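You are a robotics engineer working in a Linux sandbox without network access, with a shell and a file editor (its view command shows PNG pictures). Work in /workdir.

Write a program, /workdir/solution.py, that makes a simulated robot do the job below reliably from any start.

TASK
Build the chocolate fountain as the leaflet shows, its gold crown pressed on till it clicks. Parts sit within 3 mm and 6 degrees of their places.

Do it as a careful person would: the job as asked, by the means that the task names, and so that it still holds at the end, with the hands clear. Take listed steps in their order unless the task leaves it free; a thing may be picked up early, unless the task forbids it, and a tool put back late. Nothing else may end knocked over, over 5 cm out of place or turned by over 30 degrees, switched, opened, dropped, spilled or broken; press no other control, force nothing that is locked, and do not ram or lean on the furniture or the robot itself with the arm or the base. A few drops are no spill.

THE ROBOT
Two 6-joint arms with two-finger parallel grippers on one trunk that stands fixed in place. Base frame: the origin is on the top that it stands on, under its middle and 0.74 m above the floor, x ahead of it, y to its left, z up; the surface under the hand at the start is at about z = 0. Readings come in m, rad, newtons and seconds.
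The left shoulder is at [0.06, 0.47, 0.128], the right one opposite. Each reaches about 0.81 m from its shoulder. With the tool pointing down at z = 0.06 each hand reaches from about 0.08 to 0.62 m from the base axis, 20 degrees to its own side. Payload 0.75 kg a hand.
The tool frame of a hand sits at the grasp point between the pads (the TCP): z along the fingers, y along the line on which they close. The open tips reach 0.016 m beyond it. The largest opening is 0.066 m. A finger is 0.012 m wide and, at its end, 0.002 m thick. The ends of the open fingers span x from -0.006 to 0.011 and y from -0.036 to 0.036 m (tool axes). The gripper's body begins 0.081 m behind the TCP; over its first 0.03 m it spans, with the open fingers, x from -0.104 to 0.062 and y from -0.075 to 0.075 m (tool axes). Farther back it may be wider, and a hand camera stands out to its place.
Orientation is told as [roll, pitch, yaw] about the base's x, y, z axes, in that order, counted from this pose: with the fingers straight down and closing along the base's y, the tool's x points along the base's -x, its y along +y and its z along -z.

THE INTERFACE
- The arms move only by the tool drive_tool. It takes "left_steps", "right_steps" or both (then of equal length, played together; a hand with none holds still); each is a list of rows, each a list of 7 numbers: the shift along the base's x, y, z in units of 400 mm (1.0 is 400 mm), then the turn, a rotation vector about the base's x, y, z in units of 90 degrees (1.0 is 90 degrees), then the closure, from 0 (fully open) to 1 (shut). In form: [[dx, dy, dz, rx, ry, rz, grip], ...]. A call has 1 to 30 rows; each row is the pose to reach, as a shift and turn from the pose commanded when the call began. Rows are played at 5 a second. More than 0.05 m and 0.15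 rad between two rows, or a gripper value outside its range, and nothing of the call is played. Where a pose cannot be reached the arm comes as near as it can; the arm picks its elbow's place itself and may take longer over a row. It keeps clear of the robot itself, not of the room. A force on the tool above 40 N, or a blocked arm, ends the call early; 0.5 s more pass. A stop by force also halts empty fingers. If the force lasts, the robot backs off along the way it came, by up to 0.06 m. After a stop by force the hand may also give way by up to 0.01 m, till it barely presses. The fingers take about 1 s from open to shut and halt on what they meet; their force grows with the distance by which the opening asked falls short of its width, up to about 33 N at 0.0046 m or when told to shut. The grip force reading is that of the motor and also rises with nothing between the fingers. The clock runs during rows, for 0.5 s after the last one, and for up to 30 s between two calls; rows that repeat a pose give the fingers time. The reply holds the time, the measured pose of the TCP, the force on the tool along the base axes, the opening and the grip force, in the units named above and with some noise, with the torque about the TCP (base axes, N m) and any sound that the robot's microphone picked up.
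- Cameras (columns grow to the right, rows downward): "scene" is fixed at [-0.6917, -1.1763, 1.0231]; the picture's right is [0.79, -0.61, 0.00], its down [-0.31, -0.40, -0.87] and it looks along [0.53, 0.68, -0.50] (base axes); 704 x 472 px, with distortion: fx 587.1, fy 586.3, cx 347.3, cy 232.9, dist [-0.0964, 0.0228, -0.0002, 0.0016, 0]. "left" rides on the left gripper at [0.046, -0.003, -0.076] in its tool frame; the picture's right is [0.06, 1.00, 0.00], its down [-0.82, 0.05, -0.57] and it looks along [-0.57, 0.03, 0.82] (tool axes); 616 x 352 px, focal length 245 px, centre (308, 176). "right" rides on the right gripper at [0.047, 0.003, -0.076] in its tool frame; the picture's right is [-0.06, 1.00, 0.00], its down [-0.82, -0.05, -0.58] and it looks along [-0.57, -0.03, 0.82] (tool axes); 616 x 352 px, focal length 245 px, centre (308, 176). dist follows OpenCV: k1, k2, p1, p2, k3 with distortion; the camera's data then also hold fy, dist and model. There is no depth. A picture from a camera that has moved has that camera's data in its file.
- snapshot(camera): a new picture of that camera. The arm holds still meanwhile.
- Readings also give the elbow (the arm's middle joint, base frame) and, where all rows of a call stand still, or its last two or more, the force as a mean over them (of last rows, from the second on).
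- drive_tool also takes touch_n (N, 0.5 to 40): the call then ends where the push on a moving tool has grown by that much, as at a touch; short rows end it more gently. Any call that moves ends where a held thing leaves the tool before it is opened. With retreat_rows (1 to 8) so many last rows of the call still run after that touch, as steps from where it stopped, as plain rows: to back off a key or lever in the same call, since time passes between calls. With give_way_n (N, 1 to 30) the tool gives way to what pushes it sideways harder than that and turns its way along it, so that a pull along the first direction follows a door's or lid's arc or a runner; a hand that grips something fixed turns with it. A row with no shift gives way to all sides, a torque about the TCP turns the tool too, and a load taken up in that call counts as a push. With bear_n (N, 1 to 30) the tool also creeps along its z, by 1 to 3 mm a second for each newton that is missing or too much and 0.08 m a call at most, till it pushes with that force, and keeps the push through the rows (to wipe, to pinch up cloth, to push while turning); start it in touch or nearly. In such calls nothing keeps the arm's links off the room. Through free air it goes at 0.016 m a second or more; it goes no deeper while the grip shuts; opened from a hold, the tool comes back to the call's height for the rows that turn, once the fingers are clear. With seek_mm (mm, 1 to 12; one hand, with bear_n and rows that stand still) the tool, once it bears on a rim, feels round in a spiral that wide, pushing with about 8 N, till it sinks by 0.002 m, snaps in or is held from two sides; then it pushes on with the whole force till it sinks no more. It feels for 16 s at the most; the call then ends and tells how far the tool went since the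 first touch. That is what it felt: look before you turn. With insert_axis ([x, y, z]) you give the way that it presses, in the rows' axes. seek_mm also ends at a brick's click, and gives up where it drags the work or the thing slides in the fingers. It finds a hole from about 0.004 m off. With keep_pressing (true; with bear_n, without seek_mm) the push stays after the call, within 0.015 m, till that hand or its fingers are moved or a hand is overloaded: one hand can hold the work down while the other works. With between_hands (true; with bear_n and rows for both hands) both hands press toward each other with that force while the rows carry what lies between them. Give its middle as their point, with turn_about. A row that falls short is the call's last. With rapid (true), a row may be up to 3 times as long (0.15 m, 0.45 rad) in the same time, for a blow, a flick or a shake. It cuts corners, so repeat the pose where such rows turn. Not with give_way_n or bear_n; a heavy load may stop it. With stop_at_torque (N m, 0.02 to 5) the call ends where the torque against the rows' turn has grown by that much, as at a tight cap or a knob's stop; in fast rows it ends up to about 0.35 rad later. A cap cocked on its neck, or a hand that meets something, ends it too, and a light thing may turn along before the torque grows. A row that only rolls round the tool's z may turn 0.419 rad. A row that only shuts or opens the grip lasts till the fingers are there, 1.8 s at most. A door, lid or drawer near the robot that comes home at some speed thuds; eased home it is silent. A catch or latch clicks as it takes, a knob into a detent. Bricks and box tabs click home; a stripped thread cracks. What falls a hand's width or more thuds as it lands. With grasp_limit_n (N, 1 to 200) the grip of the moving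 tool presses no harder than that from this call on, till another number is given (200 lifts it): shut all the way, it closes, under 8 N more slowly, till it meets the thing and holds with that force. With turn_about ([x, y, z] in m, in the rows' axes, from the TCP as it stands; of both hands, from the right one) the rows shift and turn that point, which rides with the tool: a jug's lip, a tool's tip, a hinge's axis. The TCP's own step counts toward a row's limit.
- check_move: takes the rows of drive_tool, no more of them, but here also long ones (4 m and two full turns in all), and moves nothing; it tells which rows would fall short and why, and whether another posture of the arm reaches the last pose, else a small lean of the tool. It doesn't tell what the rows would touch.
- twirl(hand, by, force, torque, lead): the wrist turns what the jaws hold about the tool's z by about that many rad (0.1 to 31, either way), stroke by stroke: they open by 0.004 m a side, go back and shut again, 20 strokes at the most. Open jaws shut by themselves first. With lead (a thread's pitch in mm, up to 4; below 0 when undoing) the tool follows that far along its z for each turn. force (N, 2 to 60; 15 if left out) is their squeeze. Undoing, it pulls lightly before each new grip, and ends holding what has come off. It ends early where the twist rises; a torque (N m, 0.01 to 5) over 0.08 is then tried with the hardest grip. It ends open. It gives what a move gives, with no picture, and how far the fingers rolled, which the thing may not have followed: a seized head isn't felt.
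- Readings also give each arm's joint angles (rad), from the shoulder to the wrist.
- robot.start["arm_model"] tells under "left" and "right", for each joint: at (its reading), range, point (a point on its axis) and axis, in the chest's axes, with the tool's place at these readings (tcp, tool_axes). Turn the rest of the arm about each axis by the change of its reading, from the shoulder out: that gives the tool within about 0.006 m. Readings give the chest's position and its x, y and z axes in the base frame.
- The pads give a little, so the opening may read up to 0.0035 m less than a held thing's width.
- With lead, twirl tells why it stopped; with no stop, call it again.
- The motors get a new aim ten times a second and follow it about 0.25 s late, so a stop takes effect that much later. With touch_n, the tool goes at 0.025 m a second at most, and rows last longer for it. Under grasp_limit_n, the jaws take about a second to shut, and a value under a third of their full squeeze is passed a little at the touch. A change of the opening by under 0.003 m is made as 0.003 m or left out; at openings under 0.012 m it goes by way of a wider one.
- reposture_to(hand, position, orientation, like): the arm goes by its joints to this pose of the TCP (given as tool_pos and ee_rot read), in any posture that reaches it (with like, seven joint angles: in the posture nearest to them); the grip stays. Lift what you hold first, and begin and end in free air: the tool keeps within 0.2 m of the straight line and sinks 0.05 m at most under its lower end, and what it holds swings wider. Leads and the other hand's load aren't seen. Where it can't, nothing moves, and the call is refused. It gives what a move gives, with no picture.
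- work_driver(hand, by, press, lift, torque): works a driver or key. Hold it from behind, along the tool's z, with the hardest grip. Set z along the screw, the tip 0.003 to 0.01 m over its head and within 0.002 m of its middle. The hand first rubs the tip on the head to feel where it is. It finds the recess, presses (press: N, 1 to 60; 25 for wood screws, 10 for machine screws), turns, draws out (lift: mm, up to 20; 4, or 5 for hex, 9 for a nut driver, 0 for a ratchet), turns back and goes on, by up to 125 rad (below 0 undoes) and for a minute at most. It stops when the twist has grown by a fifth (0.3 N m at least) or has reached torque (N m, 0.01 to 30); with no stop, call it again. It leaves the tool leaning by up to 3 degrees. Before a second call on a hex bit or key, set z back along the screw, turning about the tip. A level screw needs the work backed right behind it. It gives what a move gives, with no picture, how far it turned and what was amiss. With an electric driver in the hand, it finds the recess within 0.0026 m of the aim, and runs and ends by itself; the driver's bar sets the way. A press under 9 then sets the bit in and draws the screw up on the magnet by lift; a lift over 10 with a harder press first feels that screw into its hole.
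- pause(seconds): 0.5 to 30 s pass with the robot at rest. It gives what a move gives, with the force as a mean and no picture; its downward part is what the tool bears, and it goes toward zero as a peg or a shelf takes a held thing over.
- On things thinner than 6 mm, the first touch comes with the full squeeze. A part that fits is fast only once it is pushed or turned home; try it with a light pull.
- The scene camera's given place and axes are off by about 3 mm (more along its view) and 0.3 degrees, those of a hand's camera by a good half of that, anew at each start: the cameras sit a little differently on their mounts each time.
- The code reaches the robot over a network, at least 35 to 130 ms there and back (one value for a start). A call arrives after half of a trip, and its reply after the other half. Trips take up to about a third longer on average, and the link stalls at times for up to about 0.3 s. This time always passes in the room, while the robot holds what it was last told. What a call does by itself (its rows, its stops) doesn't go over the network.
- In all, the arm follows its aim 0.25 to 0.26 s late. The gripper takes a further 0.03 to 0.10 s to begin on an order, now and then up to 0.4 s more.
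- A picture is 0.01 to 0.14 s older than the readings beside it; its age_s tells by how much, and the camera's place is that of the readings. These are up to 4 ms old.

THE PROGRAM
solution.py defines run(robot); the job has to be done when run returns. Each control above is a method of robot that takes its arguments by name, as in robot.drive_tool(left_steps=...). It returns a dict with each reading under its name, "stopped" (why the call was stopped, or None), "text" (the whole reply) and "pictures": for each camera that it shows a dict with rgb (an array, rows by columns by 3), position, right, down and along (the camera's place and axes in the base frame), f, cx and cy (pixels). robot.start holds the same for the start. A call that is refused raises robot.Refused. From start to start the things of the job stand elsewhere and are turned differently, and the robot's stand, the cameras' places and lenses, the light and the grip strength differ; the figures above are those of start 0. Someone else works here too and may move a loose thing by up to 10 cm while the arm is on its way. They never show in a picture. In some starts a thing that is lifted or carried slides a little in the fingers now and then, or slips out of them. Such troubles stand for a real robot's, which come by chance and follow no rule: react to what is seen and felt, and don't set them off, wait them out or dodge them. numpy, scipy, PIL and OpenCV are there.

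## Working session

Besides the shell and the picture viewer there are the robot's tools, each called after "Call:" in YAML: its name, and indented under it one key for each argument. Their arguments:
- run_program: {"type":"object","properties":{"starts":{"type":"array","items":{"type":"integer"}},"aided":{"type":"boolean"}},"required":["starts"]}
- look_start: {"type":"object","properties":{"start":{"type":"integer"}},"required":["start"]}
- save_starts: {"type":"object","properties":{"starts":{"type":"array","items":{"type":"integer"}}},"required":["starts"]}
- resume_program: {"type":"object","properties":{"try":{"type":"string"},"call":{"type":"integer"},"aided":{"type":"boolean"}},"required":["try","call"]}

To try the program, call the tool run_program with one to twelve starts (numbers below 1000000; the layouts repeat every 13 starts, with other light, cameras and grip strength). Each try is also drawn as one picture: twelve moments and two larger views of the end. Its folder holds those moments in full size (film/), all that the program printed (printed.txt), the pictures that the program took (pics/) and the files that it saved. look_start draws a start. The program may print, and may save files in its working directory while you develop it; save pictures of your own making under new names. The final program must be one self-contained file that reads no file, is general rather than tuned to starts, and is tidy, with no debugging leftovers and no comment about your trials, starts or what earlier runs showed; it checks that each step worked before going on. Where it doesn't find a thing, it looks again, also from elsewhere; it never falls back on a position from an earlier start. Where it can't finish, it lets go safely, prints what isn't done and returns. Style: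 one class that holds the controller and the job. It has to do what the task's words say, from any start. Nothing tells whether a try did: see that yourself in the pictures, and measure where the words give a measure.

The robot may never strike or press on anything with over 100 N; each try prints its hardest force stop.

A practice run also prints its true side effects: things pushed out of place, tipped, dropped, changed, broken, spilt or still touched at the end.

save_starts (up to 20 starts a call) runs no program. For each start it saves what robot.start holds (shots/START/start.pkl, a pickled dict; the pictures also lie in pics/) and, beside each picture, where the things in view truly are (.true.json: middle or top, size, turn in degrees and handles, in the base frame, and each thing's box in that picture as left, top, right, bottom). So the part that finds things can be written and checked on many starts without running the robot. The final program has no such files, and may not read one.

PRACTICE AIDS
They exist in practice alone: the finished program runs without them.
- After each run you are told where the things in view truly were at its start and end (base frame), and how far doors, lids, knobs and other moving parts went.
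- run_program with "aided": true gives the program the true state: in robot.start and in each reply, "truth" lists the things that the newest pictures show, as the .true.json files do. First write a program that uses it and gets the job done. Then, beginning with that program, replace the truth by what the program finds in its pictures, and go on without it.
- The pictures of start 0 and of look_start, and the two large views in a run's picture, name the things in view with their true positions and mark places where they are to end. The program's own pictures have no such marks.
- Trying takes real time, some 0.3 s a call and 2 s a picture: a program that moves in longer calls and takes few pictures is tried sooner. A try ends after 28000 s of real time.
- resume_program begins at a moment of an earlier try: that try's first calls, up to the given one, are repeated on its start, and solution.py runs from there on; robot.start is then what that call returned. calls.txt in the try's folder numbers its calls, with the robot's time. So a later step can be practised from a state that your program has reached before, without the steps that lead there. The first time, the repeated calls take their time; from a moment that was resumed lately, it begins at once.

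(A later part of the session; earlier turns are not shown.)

```bash
cd /workdir && cat dev/src/c_vision.py dev/src/g_find.py
```

```text
# ---------------------------------------------------------------- pictures (all in the camera's frame)

EDGE_NOISE = 0.6


def develop(picture):
    """A picture with its lens and a map of its edges' directions, as doubled angles."""
    image = cv2.GaussianBlur(picture["rgb"].astype(np.float32), (0, 0), 0.6)
    gx, gy = (cv2.Sobel(image, cv2.CV_32F, *order) / 8 for order in ((1, 0), (0, 1)))
    xx, yy, xy = (gx * gx).mean(2), (gy * gy).mean(2), (gx * gy).mean(2)
    directions = np.dstack([xx - yy, 2 * xy]) / (xx + yy + 25)[..., None]
    return Record(image=image, directions=directions, f=picture["f"], size=np.array(image.shape[1::-1]),
                  centre=np.array([picture["cx"], picture["cy"]]) - 0.5)


def project(view, points):
    return points[..., :2] / np.maximum(points[..., 2:], 1e-3) * view.f + view.centre


def in_picture(view, points, border=4):
    pixels = project(view, points)
    return (points[..., 2] > 0.015) & ((pixels > border) & (pixels < view.size - 1 - border)).all(-1)


def edge_normals(points, tangents):
    along = unit(tangents[..., :2] * points[..., 2:] - points[..., :2] * tangents[..., 2:])
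    return np.stack([-along[..., 1], along[..., 0]], -1)


def nearest_edges(view, pixels, normals, reach):
    """For each pixel, the offset along its normal to the likeliest edge, and that edge's weight."""
    t = np.arange(-reach - 1, reach + 1.01, 0.5)
    line = pixels[:, None] + normals[:, None] * t[:, None]
    sideways = np.c_[-normals[:, 1], normals[:, 0]][:, None]
    colours = sum(cv2.remap(view.image, (line + k * sideways).astype(np.float32), None, cv2.INTER_CUBIC,
                            borderMode=cv2.BORDER_REPLICATE) for k in (-1, 0, 1)) / 3
    slope = np.sqrt(((colours[:, 2:] - colours[:, :-2]) ** 2).mean(2))
    a, b, c, t = slope[:, :-2], slope[:, 1:-1], slope[:, 2:], t[2:-2]
    peak = (b >= a) & (b > c) & (b > 2.5)
    best = np.arange(len(pixels)), (peak * b / (b + 8) * np.exp(-0.5 * (t / (0.8 * reach)) ** 2)).argmax(1)
    a, b, c = a[best], b[best], c[best]
    return t[best[1]] + 0.25 * (a - c) / np.minimum(a - 2 * b + c, -1e-6) * peak[best], \
        peak[best] * b * b / (b * b + 36)


def pixel_slopes(view, points, normals, centre):
    """How far each point moves along its normal, in pixels, for a twist about centre."""
    depth = points[:, 2:]
    slope = np.c_[normals, -(normals * points[:, :2]).sum(1, keepdims=True) / depth] * view.f / depth
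    return np.c_[slope, np.cross(points - centre, slope)]


def refine(view, points, tangents, centre, prior, twist, reaches):
    """Moves edge points onto the picture's edges. prior is the twist's information matrix."""
    for reach in reaches:
        T = motion(twist, centre)
        moved = carry(T, points)
        normals = edge_normals(moved, tangents @ T[:3, :3].T)
        offsets, strength = nearest_edges(view, project(view, moved), normals, reach)
        slopes, step = pixel_slopes(view, moved, normals, centre + twist[:3]), np.zeros(6)
        for _ in range(4):
            misses = offsets - slopes @ step
            weights = strength / (1 + (misses / (0.3 * reach)) ** 2) / EDGE_NOISE ** 2
            information = slopes.T @ (slopes * weights[:, None])
            step = np.linalg.solve(information + prior, slopes.T @ (weights * offsets) - prior @ twist)
        twist = twist + step
    found, surprise = (strength * (np.abs(offsets - slopes @ step) < 0.7)).mean(), twist @ prior @ twist
    return Record(twist=twist, information=information, score=found - 0.004 * surprise, surprise=surprise)


def shape_changes(slopes, spread, most=200):
    """Twists that cover the covariance spread, so close together that edges move by few pixels between them."""
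    values, vectors = np.linalg.eigh(spread)
    root = vectors * np.sqrt(np.maximum(values, 0))
    _, blurs, mixes = np.linalg.svd(slopes @ root / np.sqrt(len(slopes)), full_matrices=False)
    step = 1.6
    while np.prod(2 * np.floor(2.5 * blurs / step) + 1) > most:
        step *= 1.1
    stops = np.array(list(itertools.product(*(np.arange(-count, count + 1) * step / max(blur, 0.1)
                                              for blur, count in zip(blurs, np.floor(2.5 * blurs / step))))))
    return stops[np.linalg.norm(stops, axis=1) < 2.8] @ mixes @ root.T


def likely_twists(view, points, tangents, centre, spread, keep=5):
    """Twists within the covariance spread at which the points lie on many edges of their direction.

    A swing about the camera only shifts the picture, so all swings are tried at once with a template.
    """
    sway = pixel_slopes(view, np.array([centre, centre]), np.eye(2), centre)
    swing = twist_basis(-centre)[:, 3:5]
    swing = swing @ np.linalg.inv(sway @ swing)
    sway_spread, rest = sway @ spread @ sway.T + 0.25 * np.eye(2), np.eye(6) - swing @ sway
    reach = int(min(90, 3 + 3.5 * np.sqrt(np.diag(sway_spread).max())))
    border = reach + 60
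    field = cv2.copyMakeBorder(cv2.GaussianBlur(view.directions, (0, 0), 1.2), *[border] * 4, cv2.BORDER_CONSTANT)
    shifts = np.dstack(np.meshgrid(*[np.arange(-reach, reach + 1)] * 2))
    penalty = 0.002 * ((shifts @ np.linalg.inv(sway_spread)) * shifts).sum(2)
    found, slopes = [], pixel_slopes(view, points, edge_normals(points, tangents), centre)
    for twist in shape_changes(slopes, rest @ spread @ rest.T):
        T = motion(twist, centre)
        moved = carry(T, points)
        nx, ny = edge_normals(moved, tangents @ T[:3, :3].T).T
        pixels = np.clip(np.round(project(view, moved)), -59, view.size + 58).astype(int)
        low, high = pixels.min(0), pixels.max(0)
        template = np.zeros((*(high - low + 1)[::-1], 2), np.float32)
        np.add.at(template, tuple((pixels - low).T[::-1]), np.c_[nx * nx - ny * ny, 2 * nx * ny])
        (left, top), (right, bottom) = low + border - reach, high + border + reach + 1
        fit = cv2.matchTemplate(field[top:bottom, left:right], template, cv2.TM_CCORR) / len(points) - penalty
        for _ in range(2):
            best = np.unravel_index(fit.argmax(), fit.shape)
            found.append((fit[best], twist, shifts[best]))
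            fit[np.abs(shifts - shifts[best]).max(2) < 4] = -1
    twists = []
    for _, twist, shift in sorted(found, key=lambda entry: -entry[0])[:keep]:
        wanted = project(view, centre + twist[:3]) + shift
        for _ in range(3):
            twist = twist + swing @ (wanted - project(view, centre + twist[:3]))
        twists.append(twist)
    return twists


def tint_map(view, tint):
    red, green, blue = np.moveaxis(view.image, 2, 0)
    if tint == "red":
        return (red > 1.8 * green) & (red > 1.6 * blue) & (red > 45)
    if tint == "gold":
        return (red > 1.9 * blue) & (green > 1.5 * blue) & (green > 0.55 * red) & (red > 45)
    return view.image.max(2) < 0.45 * np.percentile(green, 85)


def read_map(view, layer, points):
    """A map's values where the points show, and whether they do."""
    seen = in_picture(view, points)
    column, row = np.moveaxis(np.where(seen[..., None], project(view, points) + 0.5, 0).astype(int), -1, 0)
    return layer[row, column], seen & view.free[row, column]


def edge_support(view, points, tangents):
    """For each set of edge points: the mean agreement with the picture, times the share seen; and that share."""
    directions, seen = read_map(view, view.soft, points)
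    nx, ny = np.moveaxis(edge_normals(points, tangents), -1, 0)
    agreement = directions[..., 0] * (nx * nx - ny * ny) + directions[..., 1] * 2 * nx * ny
    return (agreement * seen).mean(-1), seen.mean(-1)


def turned_support(view, shape, places, count):
    """edge_support for a turned thing upright at each of the places, lessened where its colour is missing."""
    eye, to_camera = view.camera[:3, 3] - places, inverse(view.camera).astype(np.float32)
    away = np.hypot(eye[:, 0], eye[:, 1])
    support, share = np.zeros((2, len(places)))
    showing = in_picture(view, carry(to_camera, places + UP * shape.height / 2), -30) & (away < 0.5)
    band = np.where(showing, away // 0.03, -1)
    tint = tint_map(view, shape.tint) if shape.tint else None
    for index in (np.flatnonzero(band == b) for b in np.unique(band[showing])):
        points, tangents = outline(shape, np.array([away[index].mean(), 0, eye[0, 2]]), shape.radius / 12)
        chosen = np.linspace(0, len(points) - 1, count).astype(int)
        T = to_camera @ pose(places[index], about(2, np.arctan2(eye[index, 1], eye[index, 0]))).astype(np.float32)
        support[index], share[index] = edge_support(
            view, carry(T, points[chosen].astype(np.float32)),
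            tangents[chosen].astype(np.float32) @ np.swapaxes(T[:, :3, :3], 1, 2))
        if shape.tint:
            probes = np.vstack([ring(r, z, np.arange(8) * np.pi / 4) for r, z in shape.probes])
            tinted, seen = read_map(view, tint, carry(T, probes))
            support[index] *= np.minimum(1, 1.6 * (tinted & seen).sum(1) / np.maximum(seen.sum(1), 1))
    return support, share


def leaflet_support(view, places, yaw):
    sides = np.roll(LEAFLET_FACE, -1, 0) - LEAFLET_FACE
    points = (LEAFLET_FACE + sides * np.linspace(0.02, 0.98, 16)[:, None, None]).reshape(-1, 3)
    T = inverse(view.camera) @ pose(places, about(2, yaw))
    return edge_support(view, carry(T, points), np.tile(unit(sides), (16, 1)) @ T[0, :3, :3].T)


def grid(xs, ys, step, height=0.0):
    x, y = np.meshgrid(np.arange(*xs, step), np.arange(*ys, step))
    return np.c_[x.ravel(), y.ravel(), np.full(x.size, height)]


def likely_places(views, shape, places, most=8):
    """Scores and places at which a turned thing best explains the pictures."""
    support, share = np.sum([turned_support(view, shape, places, 48) for view in views], axis=0)
    score, peaks = support / (share + 0.5), []
    for _ in range(most):
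        peaks.append(places[score.argmax()])
        score[np.linalg.norm(places - peaks[-1], axis=1) < 0.015] = -1
    around = np.array(peaks)[:, None] + grid((-4.5 * MM, 5 * MM), (-4.5 * MM, 5 * MM), 1.5 * MM)
    support, share = np.stack([turned_support(view, shape, around.reshape(-1, 3), 120) for view in views],
                              axis=1).reshape(2, len(views), most, -1)
    scores = support.max(2).sum(0) / (share.mean(2).sum(0) + 0.4)
    return list(zip(scores, around[np.arange(most), support.sum(0).argmax(1)]))



    # ------------------------------------------------------------ finding the things

    def survey(self):
        """Pictures of the table from above, from other places each time."""
        views, turn = [], next(self.survey_turns)
        for hand in HANDS:
            self.rest(OTHER[hand])
            for heading, *others in SURVEY:
                self.travel(hand, self.posture(hand, heading + turn, *others))
                views.append(self.look(hand))
        return views

    def look_round(self, hand, target, distance, angles):
        """Yields views of target; angles are pairs of a yaw off the shoulder's line and a dip, in degrees."""
        for side, dip in angles:
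            if self.face(hand, target, yaw_of(target - SHOULDER[hand]) + side * DEG, dip * DEG, distance):
                yield self.look(hand)

    def locate(self, views):
        """Notes in each view where its camera was and which pixels the hands leave free."""
        for view in views:
            with self.as_in(view):
                view.camera = self.camera(view.hand)[0]
                hulls = self.hand_shadows(view.hand, inverse(view.camera))
            pixels = grid((2, view.size[0]), (2, view.size[1]), 4)
            rays = 0.3 * ((pixels - np.r_[view.centre, 0]) / view.f + UP)
            hidden = np.any([hidden_by_hull(planes, rays) for planes in hulls], axis=0)
            view.free = cv2.resize((~hidden).astype(np.uint8).reshape(len(np.unique(pixels[:, 1])), -1),
                                   tuple(view.size), interpolation=cv2.INTER_NEAREST) > 0
            view.soft = cv2.GaussianBlur(view.directions, (0, 0), 1.3)
        return views

    def find_base(self, views):
        """Takes the biggest red patch on the table for the base."""
        patches = [(0, None)]
        for view in self.locate(views):
            red = cv2.morphologyEx(tint_map(view, "red").astype(np.uint8), cv2.MORPH_OPEN, np.ones((2, 2)))
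            for contour in cv2.findContours(red, cv2.RETR_EXTERNAL, cv2.CHAIN_APPROX_SIMPLE)[0]:
                corners = (cv2.convexHull(contour)[:, 0] - view.centre) / view.f
                rays = np.c_[corners, np.ones(len(corners))] @ view.camera[:3, :3].T
                if len(rays) > 4 and unit(rays)[:, 2].max() < -0.35:
                    spots = view.camera[:3, 3] + rays * (0.04 - view.camera[2, 3]) / rays[:, 2:]
                    middle, sides, _ = cv2.minAreaRect(spots[:, :2].astype(np.float32))
                    if TABLE[0][0] < middle[0] < TABLE[0][1] and TABLE[1][0] < middle[1] < TABLE[1][1]:
                        patches.append((min(sides), middle))
        width, middle = max(patches, key=lambda patch: patch[0])
        if width > 0.09:
            self.put("base", None, pose([*middle, 0]), spread(25, 0, 0))
        return width > 0.09

    def calibrate(self, hand):
        """Learns an arm's errors by looking at the base from several sides; returns the views that showed it."""
        views = self.look_round(hand, self.where("base")[:3, 3] + 0.05 * UP, 0.22, CALIBRATION)
        good = [view for view in views if self.measure(view, "base", SURE_FIT)]
        if len(good) < 2:
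            raise RuntimeError(f"the {hand} camera cannot make out the base")
        return good

    def read_label(self, views):
        """Turns the base so that its x axis points to its label, as a corner of its hexagonal spindle does."""
        T, angles = self.where("base"), np.arange(360) * DEG
        redness, count = np.zeros((2, 360))
        for view, height in itertools.product(self.locate(views), LABEL_HEIGHTS):
            points = carry(T, ring(LABEL_RADIUS, height, angles))
            colours, seen = read_map(view, view.image, carry(inverse(view.camera), points))
            seen &= (unit(view.camera[:3, 3] - points) * (ring(1, 0, angles) @ T[:3, :3].T)).sum(1) > 0.25
            redness += seen * (colours[:, 0] > 1.35 * colours[:, 1])
            count += seen
        label = (count - 2 * redness) / (count + 1)
        score = sum(np.roll(label, shift) for shift in range(-LABEL_SPAN // 2, LABEL_SPAN // 2 + 1))
        self.things["base"].pose[:3, :3] @= about(2, angles[score.argmax()])

    def vacant(self, places, name):
        """At which places a thing could stand, given the others that are known."""
        others = [(SHAPES[other], self.where(other))
                  for other, thing in self.things.items() if thing.parent is None and other != name]
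        free = [np.linalg.norm(places - T[:3, 3], axis=-1) > 0.85 * (shape.radius + SHAPES[name].radius)
                for shape, T in others + FIXTURES]
        if self.leaflet is not None:
            local = (places - self.leaflet[:3, 3]) @ self.leaflet[:3, :3]
            free.append((local[..., 0] < LEAFLET_FACE[0, 0]) | (np.abs(local[..., 1]) > LEAFLET_FACE[1, 1]))
        return np.all(free, axis=0)

    def candidates(self, views, name, xs=TABLE[0], ys=TABLE[1]):
        """Scores and places at which a thing may stand on the table."""
        places = grid(xs, ys, 4 * MM)
        return likely_places(views, SHAPES[name], places[self.vacant(places, name)])

    def find_leaflet(self, views):
        places, best = grid((0.3, TABLE[0][1]), (-0.5, 0.5), 5 * MM), (LEAST_SUPPORT / 2, None)
        for yaw in np.arange(-10, 11, 2) * DEG:
            support, share = np.sum([leaflet_support(view, places, yaw) for view in views], axis=0)
            score = support / (share + 1)
            if score.max() > best[0]:
                best = score.max(), pose(places[score.argmax()], about(2, yaw))
        self.leaflet = best[1]

    def explore(self):
        """Finds the base, learns the arms' errors from it and finds all the parts."""
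        views = self.survey()
        if not self.find_base(views):
            views += self.survey()
            if not self.find_base(views):
                raise RuntimeError("the base is not to be seen")
        close = []
        for hand in HANDS[::-1]:
            self.rest(OTHER[hand])
            close += self.calibrate(hand)
            self.rest(hand)
        self.read_label(close)
        self.find_leaflet(self.locate(views))
        loose = [name for name in SHAPES if name not in ("base", "auger")]
        found = [(score, name, place) for name in loose for score, place in self.candidates(views, name)]
        for score, name, place in sorted(found, key=lambda candidate: -candidate[0]):
            if score > LEAST_SUPPORT and name not in self.things and self.vacant(place, name):
                self.put(name, None, pose(place), ON_TABLE)
        for name in loose:
            if name not in self.things:
                self.search_table(name)
            elif not self.confirm(views, name):
                self.search_table(name, self.where(name)[:3, 3])
        self.put("auger", "holder", shifted(self.where("holder"), SHAPES["holder"].height * UP), ON_PEG)
        self.floor = 0

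    def confirm(self, views, name):
        """Fits a thing to the views that were taken near it; returns how many of them show it."""
        near = [view for view in self.locate(views) if np.linalg.norm((self.where(name) - view.camera)[:3, 3]) < 0.48]
        return sum(self.measure(view, name, SURE_FIT) for view in near)

    def spot(self, views, name, *region):
        """Tells whether the views show a thing on the table, and puts it there."""
        places = [pose(place) for _, place in self.candidates(self.locate(views), name, *region)]
        return self.guess(views, name, None, places, ON_TABLE) and self.confirm(views, name) > 0

    def search_table(self, name, last=None):
        """Looks for a thing on the table: first round its last place, then all over. Returns the views."""
        views = []
        if last is not None:
            views = list(self.look_round(self.hand_for(last), last, 0.3, SEARCH))
            if len(views) > 1 and self.spot(views, name, *(last[:2, None] + [-0.15, 0.15])):
                return views
        views += self.survey()
        if not self.spot(views, name):
            raise RuntimeError(f"the {name} is not to be found")
        return views

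    def search_tower(self, name):
        """Tells whether a part is on the tower, on its seat or stuck above it."""
        seat = self.seat(name)
        views = list(self.look_round(self.hand_for(seat), seat + SHAPES[name].height / 2 * UP, 0.2, SIDE_VIEWS))
        for view in views:
            self.measure(view, "base")
        heights = np.arange(0, PARTS[name].gates[0][1] + 5 * MM, 10 * MM)
        return len(views) > 1 and self.guess(views, name, "base", pose(seat + heights[:, None] * UP), ON_TOWER) \
            and self.confirm(views, name) > 0

    def search_holder(self):
        """Finds the holder again and tells whether the auger is on it."""
        views = self.search_table("holder", self.where("holder")[:3, 3])
        top = shifted(self.where("holder"), SHAPES["holder"].height * UP)
        return self.guess(views, "auger", "holder", [top], ON_PEG)

    def search(self, name):
        """Finds a part that has left its place."""
        last = self.where(name)[:3, 3] * [1, 1, 0]
        self.floor = TALLEST_THING
        try:
            if np.linalg.norm(last - self.where("base")[:3, 3]) < 0.1 and self.search_tower(name):
                return self.accept(name)
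            if name != "auger" or not self.search_holder():
                self.search_table(name, last)
        except self.troubles:
            self.put(name, None, pose(last), ON_TABLE)
            raise
        finally:
            self.floor = 0

    def search_base(self, hand):
        views = self.look_round(hand, self.where("base")[:3, 3] + 0.05 * UP, 0.32, SEARCH)
        self.base_seen = any(self.follow(view, "base", spread(40, 0, 0)) for view in views)
        if not self.base_seen:
            raise RuntimeError("the base is not to be found")
        if "auger" not in self.tower:
            self.read_label(self.calibrate(hand))
```

```bash
cd /workdir && cat dev/src/d_plan.py dev/src/e_state.py
```

```text
# ---------------------------------------------------------------- the workplace and the steps

TABLE = ((0.03, 0.74), (-0.68, 0.56))
CLUTTER_HEIGHT, TALLEST_THING = 0.09, 0.18
SHOULDER_GIVE = 0.0036
REST = (20, 0.22, 0.33, 10)
SURVEY = ((70, 0.22, 0.31, -10), (70, 0.14, 0.31, 0), (-10, 0.14, 0.31, 0), (0, 0.26, 0.31, -10),
          (40, 0.22, 0.31, -10), (30, 0.34, 0.31, 0), (20, 0.38, 0.31, 20), (40, 0.42, 0.31, 0))
SURVEY_TURNS = (0, 10, -10)
CALIBRATION = ((0, 50), (35, 45), (-35, 45), (0, 35))
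SEARCH = ((0, 60), (45, 55), (-45, 55))
SIDE_VIEWS = ((0, 30), (40, 30), (-40, 30))
SIGHT_OFF_FINGERS = 0.2
APPROACH, CLOSING_IN, LIFT, LOAD_SWAY = (0.09, 0.045, 0.018), (0.008, 0.003, 0.0), 0.06, 20 * DEG
PRESS_GAP, PRESS_STEP, PRESS_LIMIT = 34 * MM, 6 * MM, 38
EMPTY_GAP, SPARE_GAP = 3 * MM, 26 * MM
HANDY_REACH = 0.36
SEATED = np.array([4, 4, 2.5]) * MM
ATTEMPTS, TRIES_PER_HOLD = 10, 3
AUGER_TURNS = (10 * DEG, 50 * DEG, 30 * DEG)
FINGER_CORNER, PAD_WIDTH = np.array([10, 0, 15]) * MM, 13 * MM


def part(tilts, gates, **lengths):
    return Record(tilts=np.array(tilts) * DEG, gates=[(onto, mm * MM) for onto, mm in gates.items()],
                  **{key: mm * MM for key, mm in lengths.items()})


# In the leaflet's order. A part is gripped where it is width thick, the fingers leaning by one of tilts,
# their lowest corner tip above its foot and their ends depth beyond its axis. Its hole's mouth lies mouth
# above its foot, and its foot ends seat above the table. On the way down, the mouth meets a close fit on
# each thing named in gates, so far above the seat.
PARTS = {
    "basin": part((30, 35, 40), {"base": 32}, width=31, tip=11, depth=17, mouth=0, seat=70),
    "auger": part((35, 42, 49), {"base": 13}, width=26, tip=75, depth=16, mouth=0, seat=102),
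    "column": part((54, 58, 62, 66), {"auger": 146, "basin": 26}, width=48, tip=64, depth=16, mouth=0, seat=74),
    "large tier": part((46, 50, 54), {"column": 35}, width=55, tip=24, depth=10, mouth=20, seat=112),
    "medium tier": part((46, 50, 54), {"column": 32}, width=50, tip=21, depth=10, mouth=17, seat=150),
    "small tier": part((42, 46, 50, 54), {"column": 30}, width=45, tip=18, depth=10, mouth=14, seat=185),
    "crown": part((42, 46, 50, 54), {"column": 9}, width=58, tip=14, depth=14, mouth=0, seat=220),
    "guide": part((0, 15, 30, 42, 50), {"auger": 21, "column": 8}, width=20, tip=20, depth=11, mouth=0, seat=226),
}

# ---------------------------------------------------------------- the controller and the job

ARM_ERRORS = {
    "offset": np.array([0.9, 0.9, 0.9, 3.5, 3.5, 3.5]) * DEG,
    "sag": np.array([0.001, 0.003, 0.008, 0.008]),
    "stand": np.array([5 * MM] * 3 + [0.3 * DEG] * 2),
    "mount": np.array([1.5 * MM] * 3 + [0.2 * DEG] * 3),
    "drift": np.array([0.4 * MM] * 3 + [0.08 * DEG] * 3),
    "load": np.zeros(4),
}
READING_NOISE = np.array([0.12 * MM] * 3 + [0.03 * DEG] * 3)
SURE_FIT, GOOD_FIT, FAINT_FIT, LEAST_SUPPORT = 0.55, 0.42, 0.3, 0.12


def spread(level, height, tilt, yaw=0.0):
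    """Standard deviations of a pose, from millimetres and degrees."""
    return np.array([level * MM, level * MM, height * MM, tilt * DEG, tilt * DEG, yaw * DEG])


ON_TABLE, ON_PEG, ON_TOWER = spread(2.5, 0.1, 0.1), spread(0.5, 0.5, 1), spread(1.5, 4, 3)
IN_HAND = np.array([1 * MM] * 3 + [1 * DEG] * 3)
CREEP = np.array([0.35 * MM, 0.05 * MM, 0.35 * MM, 0.2 * DEG, 0.5 * DEG, 0.2 * DEG])
SLIP = np.array([4 * MM, 0.3 * MM, 4 * MM, 0.4 * DEG, 5 * DEG, 0.4 * DEG])


class FountainBuilder:
    """Estimates where everything is, moves the two arms and does the steps of the leaflet."""

    def __init__(self, robot):
        self.robot = robot
        self.slots, deviations = {}, []
        blocks = [((hand, kind), sigma) for hand in HANDS for kind, sigma in ARM_ERRORS.items()]
        for key, sigma in blocks + [(name, np.zeros(6)) for name in SHAPES]:
            self.slots[key] = slice(len(deviations), len(deviations) + len(sigma))
            deviations += list(sigma)
        self.x, self.P = np.zeros(len(deviations)), np.diag(np.square(deviations))
        self.things, self.leaflet, self.tower, self.floor = {}, None, ["base"], TALLEST_THING
        self.motors, self.gap, self.mount = {}, {}, {}
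        self.clicked, self.base_seen, self.tries_left, self.origin = False, True, 0, None
        self.troubles, self.survey_turns = (RuntimeError, robot.Refused), itertools.cycle(SURVEY_TURNS)
        self.grip = dict.fromkeys(HANDS, 0.0)
        self.take(robot.start)
        for hand in HANDS:
            picture = robot.start["pictures"][hand]
            axes = Rotation.from_matrix(np.array([picture[k] for k in ("right", "down", "along")]).T)
            self.mount[hand] = inverse(chain(hand, self.motors[hand])[0]) @ pose(picture["position"], axes.as_matrix())

    # ------------------------------------------------------------ what is known

    def take(self, reply):
        """Takes over the readings of a reply."""
        self.reply, motors = self.listen(reply), {}
        for hand in HANDS:
            coarse = np.delete(np.array(reply[hand + "_joint angles"], float), 2)
            R = Rotation.from_euler("xyz", reply[hand + "_ee_rot"]).as_matrix() @ FINGERS_DOWN
            fine = joint_angles(hand, pose(reply[hand + "_tool_pos"], R))
            motors[hand] = fine if np.abs(fine - coarse).max() < 0.02 else coarse
        self.assume(motors, {hand: reply[hand + "_finger_gap"] for hand in HANDS})
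        return reply

    def listen(self, reply):
        heard = [line for line in reply.get("text", "").splitlines() if line.startswith("heard")]
        self.clicked |= any("snap" in line or "click" in line for line in heard)
        return reply

    def assume(self, motors, gap):
        """Puts the arms' model into a posture. The error that the model leaves fades with the way gone."""
        for hand, before in self.motors.items():
            way = np.abs(motors[hand] - before) @ [0.5, 0.5, 0.4, 0.1, 0.2, 0.05]
            if way > 0:
                kept, slot = np.exp(-way / 0.3), self.slots[hand, "drift"]
                self.x[slot] *= kept
                self.P[slot] *= kept
                self.P[:, slot] *= kept
                self.P[slot, slot] += np.diag((1 - kept ** 2) * ARM_ERRORS["drift"] ** 2 + READING_NOISE ** 2)
        self.motors, self.gap = motors, gap

    @contextmanager
    def as_in(self, view):
        """Puts the arms' model back to where a picture was taken, for the time being."""
        now = self.motors, self.gap
        self.assume(view.motors, view.gap)
        yield
        self.assume(*now)

    def error(self, hand, kind):
        return self.x[self.slots[hand, kind]]

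    def reset(self, key, sigma):
        slot = self.slots[key]
        self.x[slot] = self.P[slot] = self.P[:, slot] = 0
        self.P[slot, slot] = np.diag(sigma ** 2)

    def loosen(self, key, sigma):
        """Adds doubt about a thing's pose; a held thing turns about the grasp point."""
        thing = self.things[key]
        basis = twist_basis(-thing.pose[:3, 3] * (thing.parent in HANDS)) * sigma
        self.P[self.slots[key], self.slots[key]] += basis @ basis.T

    def play(self, hand, q):
        """By how much the links stand off the motors' angles."""
        own, load = gravity_torques(hand, q)
        return self.error(hand, "offset") + np.r_[0, self.error(hand, "sag") * own + self.error(hand, "load") * load, 0]

    def joints(self, hand):
        return self.motors[hand] + self.play(hand, self.motors[hand])

    def stand(self, hand):
        return motion(np.r_[self.error(hand, "stand"), 0], SHOULDER[hand])

    def frame(self, name):
        """The pose of a tool or a thing, and its twist about the origin per unit of each error."""
        J = np.zeros((6, len(self.x)))
        if name is None:
            return np.eye(4), J
        if name in HANDS:
            T, origins, axes = chain(name, self.joints(name))
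            T, hinges = self.stand(name) @ T, np.c_[np.cross(origins, axes), axes].T
            own, load = gravity_torques(name, self.motors[name])
            columns = {"offset": hinges, "sag": hinges[:, 1:5] * own, "load": hinges[:, 1:5] * load,
                       "stand": twist_basis(SHOULDER[name])[:, :5], "drift": twist_basis(T[:3, 3])}
            for kind, block in columns.items():
                J[:, self.slots[name, kind]] = block
            return motion(self.error(name, "drift"), T[:3, 3]) @ T, J
        return self.attached(self.things[name].parent, self.things[name].pose, name)

    def attached(self, parent, local, key):
        T, J = self.frame(parent)
        placed = T @ motion(self.x[self.slots[key]], local[:3, 3]) @ local
        J[:, self.slots[key]] = twist_basis(placed[:3, 3], T[:3, :3])
        return placed, J

    def camera(self, hand):
        return self.attached(hand, self.mount[hand], (hand, "mount"))

    def where(self, name):
        return self.frame(name)[0]

    def put(self, name, parent, T, sigma):
        """From now on a thing rides on parent (None: the table); sigma is in the parent's axes."""
        self.things[name] = Record(parent=parent, pose=inverse(self.where(parent)) @ T)
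        self.reset(name, sigma)

    # ------------------------------------------------------------ seeing

    def look(self, hand):
        view = develop(self.listen(self.robot.snapshot(camera=hand))["pictures"][hand])
        view.hand, view.motors, view.gap = hand, self.motors, self.gap
        return view

    def hand_shadows(self, hand, to_camera):
        """The hands' convex pieces in the camera's frame, a little enlarged."""
        hulls = []
        for owner in HANDS:
            T, own = to_camera @ self.where(owner), owner == hand
            for corners in hand_hulls(self.gap[owner])[:4 if own else None]:
                hulls.append(half_spaces(carry(T, corners)) - [0, 0, 0, (1.2 if own else 2.5) * MM])
        return hulls

    def edges_in_view(self, view, names, change=np.eye(4)):
        """The points and tangents of those edges that nothing known would hide after a change of the things' pose."""
        to_camera = inverse(self.camera(view.hand)[0])
        poses = {name: to_camera @ self.where(name) for name in self.things}
        hulls, points, tangents = self.hand_shadows(view.hand, to_camera), [], []
        for name in names:
            T = change @ poses[name]
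            eye = inverse(T)[:3, 3]
            spacing = 2.5 * np.linalg.norm(eye - UP * SHAPES[name].height / 2) / view.f
            local, along = outline(SHAPES[name], eye, spacing)
            placed = carry(T, local)
            seen = in_picture(view, placed)
            for planes in hulls:
                seen[seen] = ~hidden_by_hull(planes, placed[seen])
            for other in poses.keys() - {name}:
                back = inverse(change @ poses[other] if other in names else poses[other])
                seen[seen] = ~hidden_by_turned(SHAPES[other].section, carry(back, placed[seen]), back[:3, 3], -0.3 * MM)
            points.append(carry(poses[name], local[seen]))
            tangents.append(along[seen] @ poses[name][:3, :3].T)
        return np.vstack(points), np.vstack(tangents)

    def in_camera(self, hand, name, centre):
        """A thing's pose in a camera's frame, and its twist about centre per unit of each error."""
        (camera, J_camera), (T, J) = self.camera(hand), self.frame(name)
        basis = twist_basis(carry(camera, centre[None])[0], camera[:3, :3])
        return inverse(camera) @ T, np.linalg.solve(basis, J - J_camera)

    def measure(self, view, name, least=GOOD_FIT):
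        """Fits a thing to a picture and learns from a good fit; tells whether it was one."""
        with self.as_in(view):
            fit = self.fit(view, name)
            good = fit.score >= least * SHAPES[name].clarity
            if good:
                self.learn(view.hand, name, fit)
        return good

    def follow(self, view, name, sigma):
        """Like measure, for a thing that may have been moved by about sigma."""
        with self.as_in(view):
            steady, before = self.fit(view, name), self.P.copy()
            self.loosen(name, sigma)
            fit = self.fit(view, name)
            if fit.score < steady.score + 0.04:
                fit, self.P = steady, before
            good = fit.score >= GOOD_FIT * SHAPES[name].clarity
            if good:
                self.learn(view.hand, name, fit)
            else:
                self.P = before
        return good

    def guess(self, views, name, parent, poses, sigma):
        """Puts a thing at that one of the poses on which two views agree best; tells whether it is sure."""
        def agreement(T):
            self.put(name, parent, T, sigma)
            scores = []
            for view in views:
                with self.as_in(view):
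                    if np.linalg.norm(T[:3, 3] - self.where(view.hand)[:3, 3]) < 0.45:
                        scores.append(self.fit(view, name).score)
            return min(sorted(scores + [0])[-min(2, len(views)):])

        if SHAPES[name].helix:
            poses = [T @ pose(np.zeros(3), about(2, yaw)) for T in poses for yaw in np.arange(0, 360, 30) * DEG]
            sigma = sigma + spread(0, 0, 0, 15)
        return agreement(max(poses, key=agreement)) >= SURE_FIT * SHAPES[name].clarity

    def fit(self, view, name):
        """The likeliest pose of a thing in a picture; the base stands for all that is built on it."""
        names = self.tower if name == "base" else [name]
        points, tangents = self.edges_in_view(view, names)
        if len(points) < 25:
            return Record(score=0)
        centre = points.mean(0)
        start, J = self.in_camera(view.hand, name, centre)
        size, away = np.linalg.norm(points - centre, axis=1).mean(), np.linalg.norm(centre)
        pixel, sight = away / view.f, np.r_[centre / away, 0, 0, 0]
        noise = (np.diag([(0.1 * MM) ** 2 + (0.15 * pixel) ** 2] * 3 + [(0.3 * pixel / size) ** 2] * 3)
                 + np.outer(sight, sight) * (0.25 * pixel * away / size) ** 2)
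        doubt = J @ self.P @ J.T + noise
        prior = np.linalg.inv(1.5 * doubt)
        fits = [refine(view, points, tangents, centre, prior, twist, (3, 3, 2, 1.5))
                for twist in likely_twists(view, points[::2], tangents[::2], centre, doubt)]
        best = max(fits, key=lambda fit: fit.score)
        change = motion(best.twist, centre)
        if np.linalg.norm(carry(change, points) - points, axis=1).max() > 6 * pixel:
            edges = self.edges_in_view(view, names, change)
            if len(edges[0]) > 0.6 * len(points):
                best = refine(view, *edges, centre, prior, best.twist, (4, 3, 3, 2, 1.5))
        best.centre, best.noise, best.pose = centre, noise, motion(best.twist, centre) @ start
        best.pull = prior @ best.twist
        return best

    def learn(self, hand, name, fit):
        """The iterated Kalman update by a fitted pose."""
        before, H = self.x.copy(), fit.information
        for _ in range(3):
            T, J = self.in_camera(hand, name, fit.centre)
            gain = self.P @ J.T @ np.linalg.inv(np.eye(6) + H @ (J @ self.P @ J.T + fit.noise))
            self.x = before + gain @ (H @ (twist_between(T, fit.pose, fit.centre) + J @ (self.x - before)) + fit.pull)
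        self.P = self.P - gain @ H @ J @ self.P
        self.P = (self.P + self.P.T) / 2
```

```bash
cd /workdir && cat dev/src/f_move.py dev/src/h_pick.py
```

```text
    # ------------------------------------------------------------ planning

    def held(self, hand):
        return next((name for name, thing in self.things.items() if thing.parent == hand), None)

    def reach(self, hand, T):
        """Joint angles that truly bring the tool to the poses T; NaN where they come too near a limit."""
        q = joint_angles(hand, inverse(self.stand(hand)) @ T)
        motors = q - self.error(hand, "offset")
        fine = ((motors > JOINT_LOW + 0.1) & (motors < JOINT_HIGH - 0.1)).all(-1) & (motors[..., 2] > 0.55)
        return np.where(fine[..., None], q, np.nan)

    def balls(self, hand, q, gap=None):
        """Balls that cover the fingers, the palm, the forearm, the upper arm and what is held."""
        groups = list(arm_balls(hand, q, self.gap[hand] if gap is None else gap))
        name = self.held(hand)
        if name:
            cover = surface_balls(SHAPES[name])
            centres = carry(chain(hand, q)[0] @ inverse(self.where(hand)) @ self.where(name), cover[:, :3])
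            groups.append(np.concatenate([centres, np.broadcast_to(cover[:, 3:], centres[..., :1].shape)], -1))
        stand = self.stand(hand)
        return [np.concatenate([carry(stand, group[..., :3]), group[..., 3:]], -1) for group in groups]

    def clearance(self, hand, q, near=(), gap=None, avoid=None):
        """The least free space round an arm in each posture.

        The fingers and their load may come close to the things named in near, and then to the table;
        the hand is steered by sight of these things, so the space to them counts threefold.
        avoid are balls to keep away from; by default the other arm as it stands.
        """
        fingers, palm, forearm, upper, *load = self.balls(hand, q, gap)
        front, back = np.concatenate([fingers, *load], -2), np.concatenate([palm, forearm], -2)
        both = np.concatenate([front, back], -2)
        whole = np.concatenate([both, upper[..., 3:, :]], -2)
        x, y, z, radius = np.moveaxis(whole, -1, 0)
        low = back if near else both
        own = np.linalg.norm(both[..., :-forearm.shape[-2], None, :3] - upper[..., None, :, :3], axis=-1)
        spaces = [low[..., 2] - low[..., 3] - self.floor, TABLE[0][1] - x - radius,
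                  np.maximum(np.minimum(TABLE[1][1] - y, y - TABLE[1][0]), z - CLUTTER_HEIGHT) - radius,
                  own.min(-1) - 0.04 - both[..., :-forearm.shape[-2], 3]]
        spaces += [distance_to(shape, T, both[..., :3]) - both[..., 3] for shape, T in FIXTURES]
        for name, thing in self.things.items():
            if thing.parent not in HANDS:
                balls, worth = (back, 3) if name in near else (whole, 1)
                spaces.append(worth * (distance_to(SHAPES[name], self.where(name), balls[..., :3]) - balls[..., 3]))
        if self.leaflet is not None:
            local = carry(inverse(self.leaflet), whole[..., :3])
            spaces.append((local @ LEAFLET_HULL[:, :3].T + LEAFLET_HULL[:, 3]).max(-1) - radius - 0.01)
        if avoid is None:
            avoid = np.vstack(self.balls(OTHER[hand], self.joints(OTHER[hand])))
        least = np.min([space.min(-1) for space in spaces], axis=0)
        return np.minimum(least, ball_gap(whole, avoid)) if len(avoid) else least

    def rate(self, hand, T, wanted=0.03, **conditions):
        """For each sequence of poses, its joint angles, its clearance and how well it suits the arm."""
        q = self.reach(hand, T)
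        with np.errstate(invalid="ignore"):
            fine = (q[..., 4] > 0.22).all(-1) & (np.abs(np.diff(q, axis=-2)) < 1.2).all((-1, -2))
        space, merit = np.full((2,) + fine.shape, -np.inf)
        if fine.any():
            good = q[fine]
            space[fine] = self.clearance(hand, good, **conditions).min(-1)
            merit[fine] = (np.minimum(space[fine], wanted) + 0.02 * np.minimum(good[..., 4].min(-1), 0.55)
                           + 0.02 * np.minimum(good[..., 2].min(-1), 1.3)
                           - 0.002 * np.abs(good[..., [3, 5]]).mean(-2).sum(-1)
                           + 0.02 * np.minimum(np.minimum(good - JOINT_LOW, JOINT_HIGH - good).min((-1, -2)), 0.5))
        return q, space, merit

    def routes(self, hand, start, goal):
        """Yields lists of postures that lead from start to goal, the plainest first."""
        def tool(q):
            return self.stand(hand) @ chain(hand, q)[0]

        def raised(q, height):
            same = self.reach(hand, shifted(tool(q), height * UP))
            return same if np.abs(same - q).max() < 1.5 else q - [0, 2 * height, 0, 0, 0, 0]

        def straight(a, b):
            twist = twist_between(tool(a), tool(b), tool(a)[:3, 3])
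            return [self.reach(hand, motion(share * twist, tool(a)[:3, 3]) @ tool(a)) for share in (0.25, 0.5, 0.75)]

        def length(stops):
            return np.linalg.norm(np.diff(tool(stops)[:, :3, 3], axis=0), axis=1).sum() + 0.02 * len(stops)

        starts, goals = ([[]] + [[raised(q, height)] for height in (0.06, 0.13, 0.2, 0.28)] for q in (start, goal))
        plain = [np.array([start, *a, *middle, *b, goal]) for a, b in itertools.product(starts, goals)
                 for middle in ([], straight([start, *a][-1], [*b, goal][0]))]
        yield from sorted((stops for stops in plain if np.isfinite(stops).all()), key=length)
        random = np.random.default_rng(0)
        for size in np.linspace(0.1, 0.5, 80):
            a, b = (raised(q, random.uniform(0, 0.2)) for q in (start, goal))
            via = (a + b) / 2 + size * random.normal([0, -0.7, 0, 0, 0, 0], 1)
            via[4] = max(via[4], 0.25)
            yield [start, a, np.clip(via, JOINT_LOW + 0.3, JOINT_HIGH - 0.3), b, goal]

    def route(self, hand, goal, margin=0.03):
        """A route with more free space the farther it lies from both ends, on which a load stays nearly upright."""
        start, best = self.joints(hand), (-0.4 * margin, None)
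        ends, up = self.clearance(hand, np.array([start, goal])) - 3 * MM, chain(hand, start)[0][2, :3]
        for stops in self.routes(hand, start, goal):
            q = np.vstack([np.linspace(a, b, 2 + int(np.abs(b - a).max() / 0.04)) for a, b in zip(stops, stops[1:])])
            T = chain(hand, q)[0]
            way = np.r_[0, np.linalg.norm(np.diff(T[:, :3, 3], axis=0), axis=1).cumsum()]
            needed = np.minimum(margin, np.minimum(ends[0] + 0.1 * way, ends[1] + 0.1 * (way[-1] - way)))
            slack = (self.clearance(hand, q) - needed).min()
            if self.held(hand):
                slack = min(slack, 0.02 * ((T[:, 2, :3] @ up).min() - np.cos(LOAD_SWAY)))
            if slack >= 0:
                return stops
            best = max(best, (slack, stops), key=lambda option: option[0])
        if best[1] is None:
            raise RuntimeError(f"the {hand} arm has no free way")
        return best[1]

    # ------------------------------------------------------------ moving

    def aim(self, hand, q):
        """The motor angles to ask for, so that the links come to rest at q."""
        return q - self.play(hand, q) - [0, SHOULDER_GIVE * gravity_torques(hand, q)[0][0], 0, 0, 0, 0]

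    def travel(self, hand, goal):
        """Goes through free air to a posture, in hops so short that the arm keeps to the route."""
        stops = self.route(hand, goal)
        for a, b in zip(stops, stops[1:]):
            count = int(np.ceil((np.abs(b - a) * [1, 1, 1, 0.5, 0.7, 0.4]).max() / 0.7 - 1e-6))
            for q in np.linspace(a, b, count + 1)[1:]:
                motors = self.aim(hand, q)
                T = chain(hand, motors)[0]
                self.check(self.robot.reposture_to(
                    hand=hand, position=T[:3, 3].tolist(), like=np.insert(motors, 2, 0).tolist(),
                    orientation=Rotation.from_matrix(T[:3, :3] @ FINGERS_DOWN).as_euler("xyz").tolist()))

    def drive(self, hand, twists, **options):
        """Plays rows of shifts and turns, counted from the pose now commanded; returns the reply."""
        rows = np.c_[twists[:, :3] / 0.4, twists[:, 3:] / (np.pi / 2), np.full(len(twists), self.grip[hand])]
        return self.robot.drive_tool(**{hand + "_steps": rows.tolist()}, **options)

    def check(self, reply):
        """Takes over a reply, and objects if the move was stopped or a hold has given way."""
        before = self.gap
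        self.take(reply)
        for hand in HANDS:
            if self.held(hand) and self.gap[hand] < before[hand] - 2.5 * MM:
                raise RuntimeError(f"the {self.held(hand)} has slipped")
        if reply["stopped"]:
            raise RuntimeError(reply["stopped"])

    def shift(self, hand, step, turn=np.zeros(3), pace=10 * MM):
        """Moves the tool in a straight line, by pace in each row."""
        count = int(min(29, 1 + max(np.linalg.norm(step) / pace, np.linalg.norm(turn) / 0.05)))
        share = np.minimum(np.arange(1, count + 2) / count, 1)[:, None]
        self.check(self.drive(hand, share * np.r_[step, turn]))

    def steer(self, hand, goal, slack=1.5 * DEG, pace=10 * MM):
        """Moves the tool by what it lacks of the pose goal; a turn smaller than slack is left out."""
        now = self.where(hand)
        twist = twist_between(now, goal, now[:3, 3])
        self.shift(hand, twist[:3], twist[3:] * (np.linalg.norm(twist[3:]) > slack), pace)

    def go(self, hand, goal, within, pace=10 * MM):
        """Steers again and again, since the joints' friction holds the tool back."""
        for _ in range(6):
            if self.miss(hand, goal) > within:
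                self.steer(hand, goal, pace=pace)

    def miss(self, hand, goal):
        return np.linalg.norm(self.where(hand)[:3, 3] - goal[:3, 3])

    def open_to(self, hand, gap):
        self.grip[hand] = float(np.clip(1 - gap / OPENING, 0, 1))
        self.check(self.drive(hand, np.zeros((1, 6))))

    def posture(self, hand, heading, radius, height, tilt):
        """Joint angles with the tool at radius from the shoulder; heading counts toward the robot's middle."""
        yaw = -SIDE[hand] * heading * DEG
        place = SHOULDER[hand] * [1, 1, 0] + [radius * np.cos(yaw), radius * np.sin(yaw), height]
        return joint_angles(hand, pose(place, attitude(yaw, tilt * DEG)))

    def rest(self, hand):
        self.travel(hand, self.posture(hand, *REST))

    def hand_for(self, place):
        """The hand that is nearer to a place, with the other one put out of its way."""
        hand = min(HANDS, key=lambda hand: np.linalg.norm(place - SHOULDER[hand]))
        self.rest(OTHER[hand])
        return hand

    def face(self, hand, target, yaw, dip, distance, margin=0.035, **conditions):
        """Aims a camera at target, as nearly as it can along that yaw and dip and from that distance.

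        The target shows beside the fingers. Tells whether there was room.
        """
        mount = self.mount[hand]
        sight = mount[:3, :3] @ [0, -np.sin(SIGHT_OFF_FINGERS), np.cos(SIGHT_OFF_FINGERS)]
        aside, steeper, farther = (axis.ravel() for axis in np.meshgrid(
            np.arange(-90, 91, 15) * DEG, np.arange(-8, 25, 8) * DEG, np.arange(0, 0.2, 0.022)))
        R = attitude(yaw + aside, np.pi / 2 - dip - steeper - np.arctan2(-sight[0], sight[2]))
        places = target - np.einsum("nij,nj->ni", R, mount[:3, 3] + (distance + farther)[:, None] * sight)
        q, space, merit = self.rate(hand, pose(places, R)[:, None], margin + 5 * MM, **conditions)
        merit -= 0.1 * farther + 0.015 * np.abs(aside) + 0.025 * np.abs(steeper)
        best = np.where(space > margin, merit, -np.inf).argmax()
        if space[best] > margin:
            self.travel(hand, q[best, 0])
        return space[best] > margin


    # ------------------------------------------------------------ picking up

    def grasps(self, name, foot, yaws, tilt):
        """Tool poses that grip an upright part from the directions yaws."""
        R, past = attitude(yaws, tilt), PARTS[name].depth * np.sin(tilt) - PAD_WIDTH / 2 * np.cos(tilt)
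        return pose(foot + ring(past, PARTS[name].tip, yaws) - R @ FINGER_CORNER, R)

    def seat(self, name):
        return self.where("base")[:3, 3] + PARTS[name].seat * UP

    def hover(self, name):
        """The height over its seat at which a part is well clear of the tower."""
        top = max(self.where(below)[2, 3] + SHAPES[below].height for below in self.tower)
        return top + 0.035 - PARTS[name].seat

    def way_down(self, name, seated):
        """For tool poses with the part on its seat: the ways from above the tower to there and away."""
        high = self.hover(name) * UP
        return np.stack([shifted(seated, high), shifted(seated, high / 2), seated, backed(seated, 0.07)], 1)

    def allowed(self, hand, q, margin):
        """Whether the robot lets a hand come into a posture, and by margin nearer to its own foot."""
        now, T = chain(hand, self.motors[hand])[0], chain(hand, self.aim(hand, q))[0]
        step = T[:3, 3] - now[:3, 3] + margin * (unit((SHOULDER[hand] - T[:3, 3]) * [1, 1, 0]) - UP)
        row = np.r_[step / 0.4, rotation_vector(T[:3, :3] @ now[:3, :3].T) / (np.pi / 2), 0]
        return "no clear posture" not in self.robot.check_move(**{hand + "_steps": [row.tolist()]})["text"]

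    def plan(self, name):
        """Chooses the hand, the lean of its fingers and the side from which it takes a part.

        A hold with which the part cannot be put on comes last: it serves to move the part to a better spot.
        """
        yaws, gap, options = np.arange(0, 360, 7.5) * DEG, min(OPENING, PARTS[name].width + SPARE_GAP), []
        near = [name] + {"holder": ["holder"], "base": self.tower, None: []}[self.things[name].parent]
        for hand, tilt in itertools.product(HANDS, PARTS[name].tilts):
            way = self.way_down(name, self.grasps(name, self.seat(name), yaws, tilt))
            _, room, ease = self.rate(hand, way, near=[name] + self.tower, gap=PARTS[name].width, avoid=())
            grasp = self.grasps(name, self.where(name)[:3, 3], yaws, tilt)
            way = np.stack([backed(grasp, back) for back in (*APPROACH[:2], 0)] + [shifted(grasp, LIFT * UP)], 1)
            q, space, merit = self.rate(hand, way, near=near, gap=gap, avoid=())
            direct = room[ease.argmax()] > 3 * MM
            if direct:
                space, merit = np.minimum(space, room[ease.argmax()]), merit + ease.max()
            merit += 2 * np.minimum(space, 12 * MM) + 0.01 * min(tilt, 30 * DEG)
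            options += [Record(hand=hand, tilt=tilt, yaw=yaws[i], gap=gap, q=q[i], merit=merit[i], direct=direct)
                        for i in np.flatnonzero(space > 3 * MM)]
        options.sort(key=lambda option: -option.merit)
        for direct, margin in itertools.product((True, False), (8 * MM, 3 * MM, 0)):
            for option in [option for option in options if option.direct == direct][:40]:
                if self.allowed(option.hand, option.q[2], margin):
                    return option
        raise RuntimeError(f"no hand can get at the {name}")

    def sight(self, hand, name):
        """Makes sure that a thing still stands where it did, and corrects its place."""
        view = self.look(hand)
        if SHAPES[name].helix:
            self.guess([view], name, self.things[name].parent, [self.where(name)], ON_PEG)
        if not self.follow(view, name, spread(6, 0, 0)):
            raise RuntimeError(f"the {name} is not where it was")

    def pick(self, name):
        """Takes a part from where it stands and lifts it."""
        plan, spec = self.plan(name), PARTS[name]
        hand, standing = plan.hand, "holder" if self.things[name].parent == "holder" else name
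        self.rest(OTHER[hand])
        self.open_to(hand, plan.gap)
        if self.face(hand, self.where(name)[:3, 3], plan.yaw, 55 * DEG, 0.3):
            self.sight(hand, standing)
        self.travel(hand, plan.q[0])
        for distances in [[back] for back in APPROACH] + [CLOSING_IN]:
            self.sight(hand, name)
            goal = self.grasps(name, self.where(name)[:3, 3], np.array([plan.yaw]), plan.tilt)[0]
            for back in distances:
                self.steer(hand, backed(goal, back), slack=(1.5 if back in APPROACH else 4) * DEG)
        self.go(hand, goal, 2.5 * MM)
        if self.miss(hand, goal) > 3.5 * MM:
            raise RuntimeError(f"the fingers do not get round the {name}")
        self.open_to(hand, 0)
        if not spec.width - 6 * MM < self.gap[hand] < spec.width + 3 * MM:
            raise RuntimeError(f"the fingers have no proper hold of the {name}")
        if self.things[name].parent != "base":
            self.origin = self.where(name)[:3, 3] * [1, 1, 0]
        self.tries_left = TRIES_PER_HOLD
        self.put(name, hand, self.where(name), IN_HAND)
        self.check_hold(hand, name)
        self.reset((hand, "load"), 1.5 * ARM_ERRORS["sag"])
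        self.lift_clear(hand, name)
        self.check_hold(hand, name)

    def lift_clear(self, hand, name):
        """Draws the held part straight up; in short steps as long as it is on the tower or on the holder."""
        start, foot = self.where(hand), self.where(name)[:3, 3]
        over = [other for other in ("base", "holder") if np.linalg.norm((foot - self.where(other)[:3, 3])[:2]) < 0.03]
        top = PARTS[name].seat + self.hover(name) if "base" in over else LIFT + 0.02 * len(over)
        for height in np.arange(foot[2] + 8 * MM, top - 0.03, 8 * MM) if over else ():
            self.steer(hand, shifted(start, (height - foot[2]) * UP), pace=4 * MM)
        self.go(hand, shifted(start, max(0, top - foot[2]) * UP), 12 * MM, pace=5 * MM)

    def sees_hold(self, hand, name):
        """Finds out how a part now sits in the fingers; tells whether that could be seen."""
        view = self.look(hand)
        self.loosen(name, CREEP)
        return any(self.follow(view, name, far * SLIP) for far in (1, 2.5)) or self.measure(view, name, FAINT_FIT)

    def check_hold(self, hand, name):
        if not self.sees_hold(hand, name):
            raise RuntimeError(f"the {name} is not to be made out in the fingers")

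    def set_down(self, hand, name):
        """Stands the held part on a free spot of the table, near where it came from, and lets go."""
        self.rest(OTHER[hand])
        hold, turns = inverse(self.where(name)) @ self.where(hand), about(2, np.arange(0, 360, 20) * DEG)
        spots = np.repeat(self.origin + grid((-0.12, 0.13), (-0.12, 0.13), 0.04), len(turns), 0)
        stood = pose(spots, np.tile(turns, (len(spots) // len(turns), 1, 1))) @ hold
        way = np.stack([shifted(stood, LIFT * UP), stood, backed(stood, 0.07)], 1)
        q, space, merit = self.rate(hand, way, near=[name], avoid=())
        awkward = np.abs(np.linalg.norm((spots - SHOULDER[hand])[:, :2], axis=1) - HANDY_REACH)
        order = np.argsort(0.1 * awkward + 0.03 * np.linalg.norm(spots - self.origin, axis=1) - merit)[:30]
        best = next((i for i in order if space[i] > 5 * MM and self.allowed(hand, q[i, 1], 3 * MM)), None)
        if best is None:
            raise RuntimeError(f"there is no room to put the {name} down")
        self.travel(hand, q[best, 0])
        self.sees_hold(hand, name)
        standing = stood[best] @ inverse(hold)
        for height in (0.03, 0.014, 0.006, 0.001, -0.002):
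            self.steer(hand, shifted(standing @ inverse(self.where(name)) @ self.where(hand), height * UP), pace=5 * MM)
        self.put(name, None, pose(self.where(name)[:3, 3] * [1, 1, 0]), ON_TABLE)
        self.release(hand, name)

    def release(self, hand, name):
        self.reset((hand, "load"), ARM_ERRORS["load"])
        self.open_to(hand, PARTS[name].width + 14 * MM)
        self.go(hand, backed(self.where(hand), 0.07), 12 * MM, pace=6 * MM)
```

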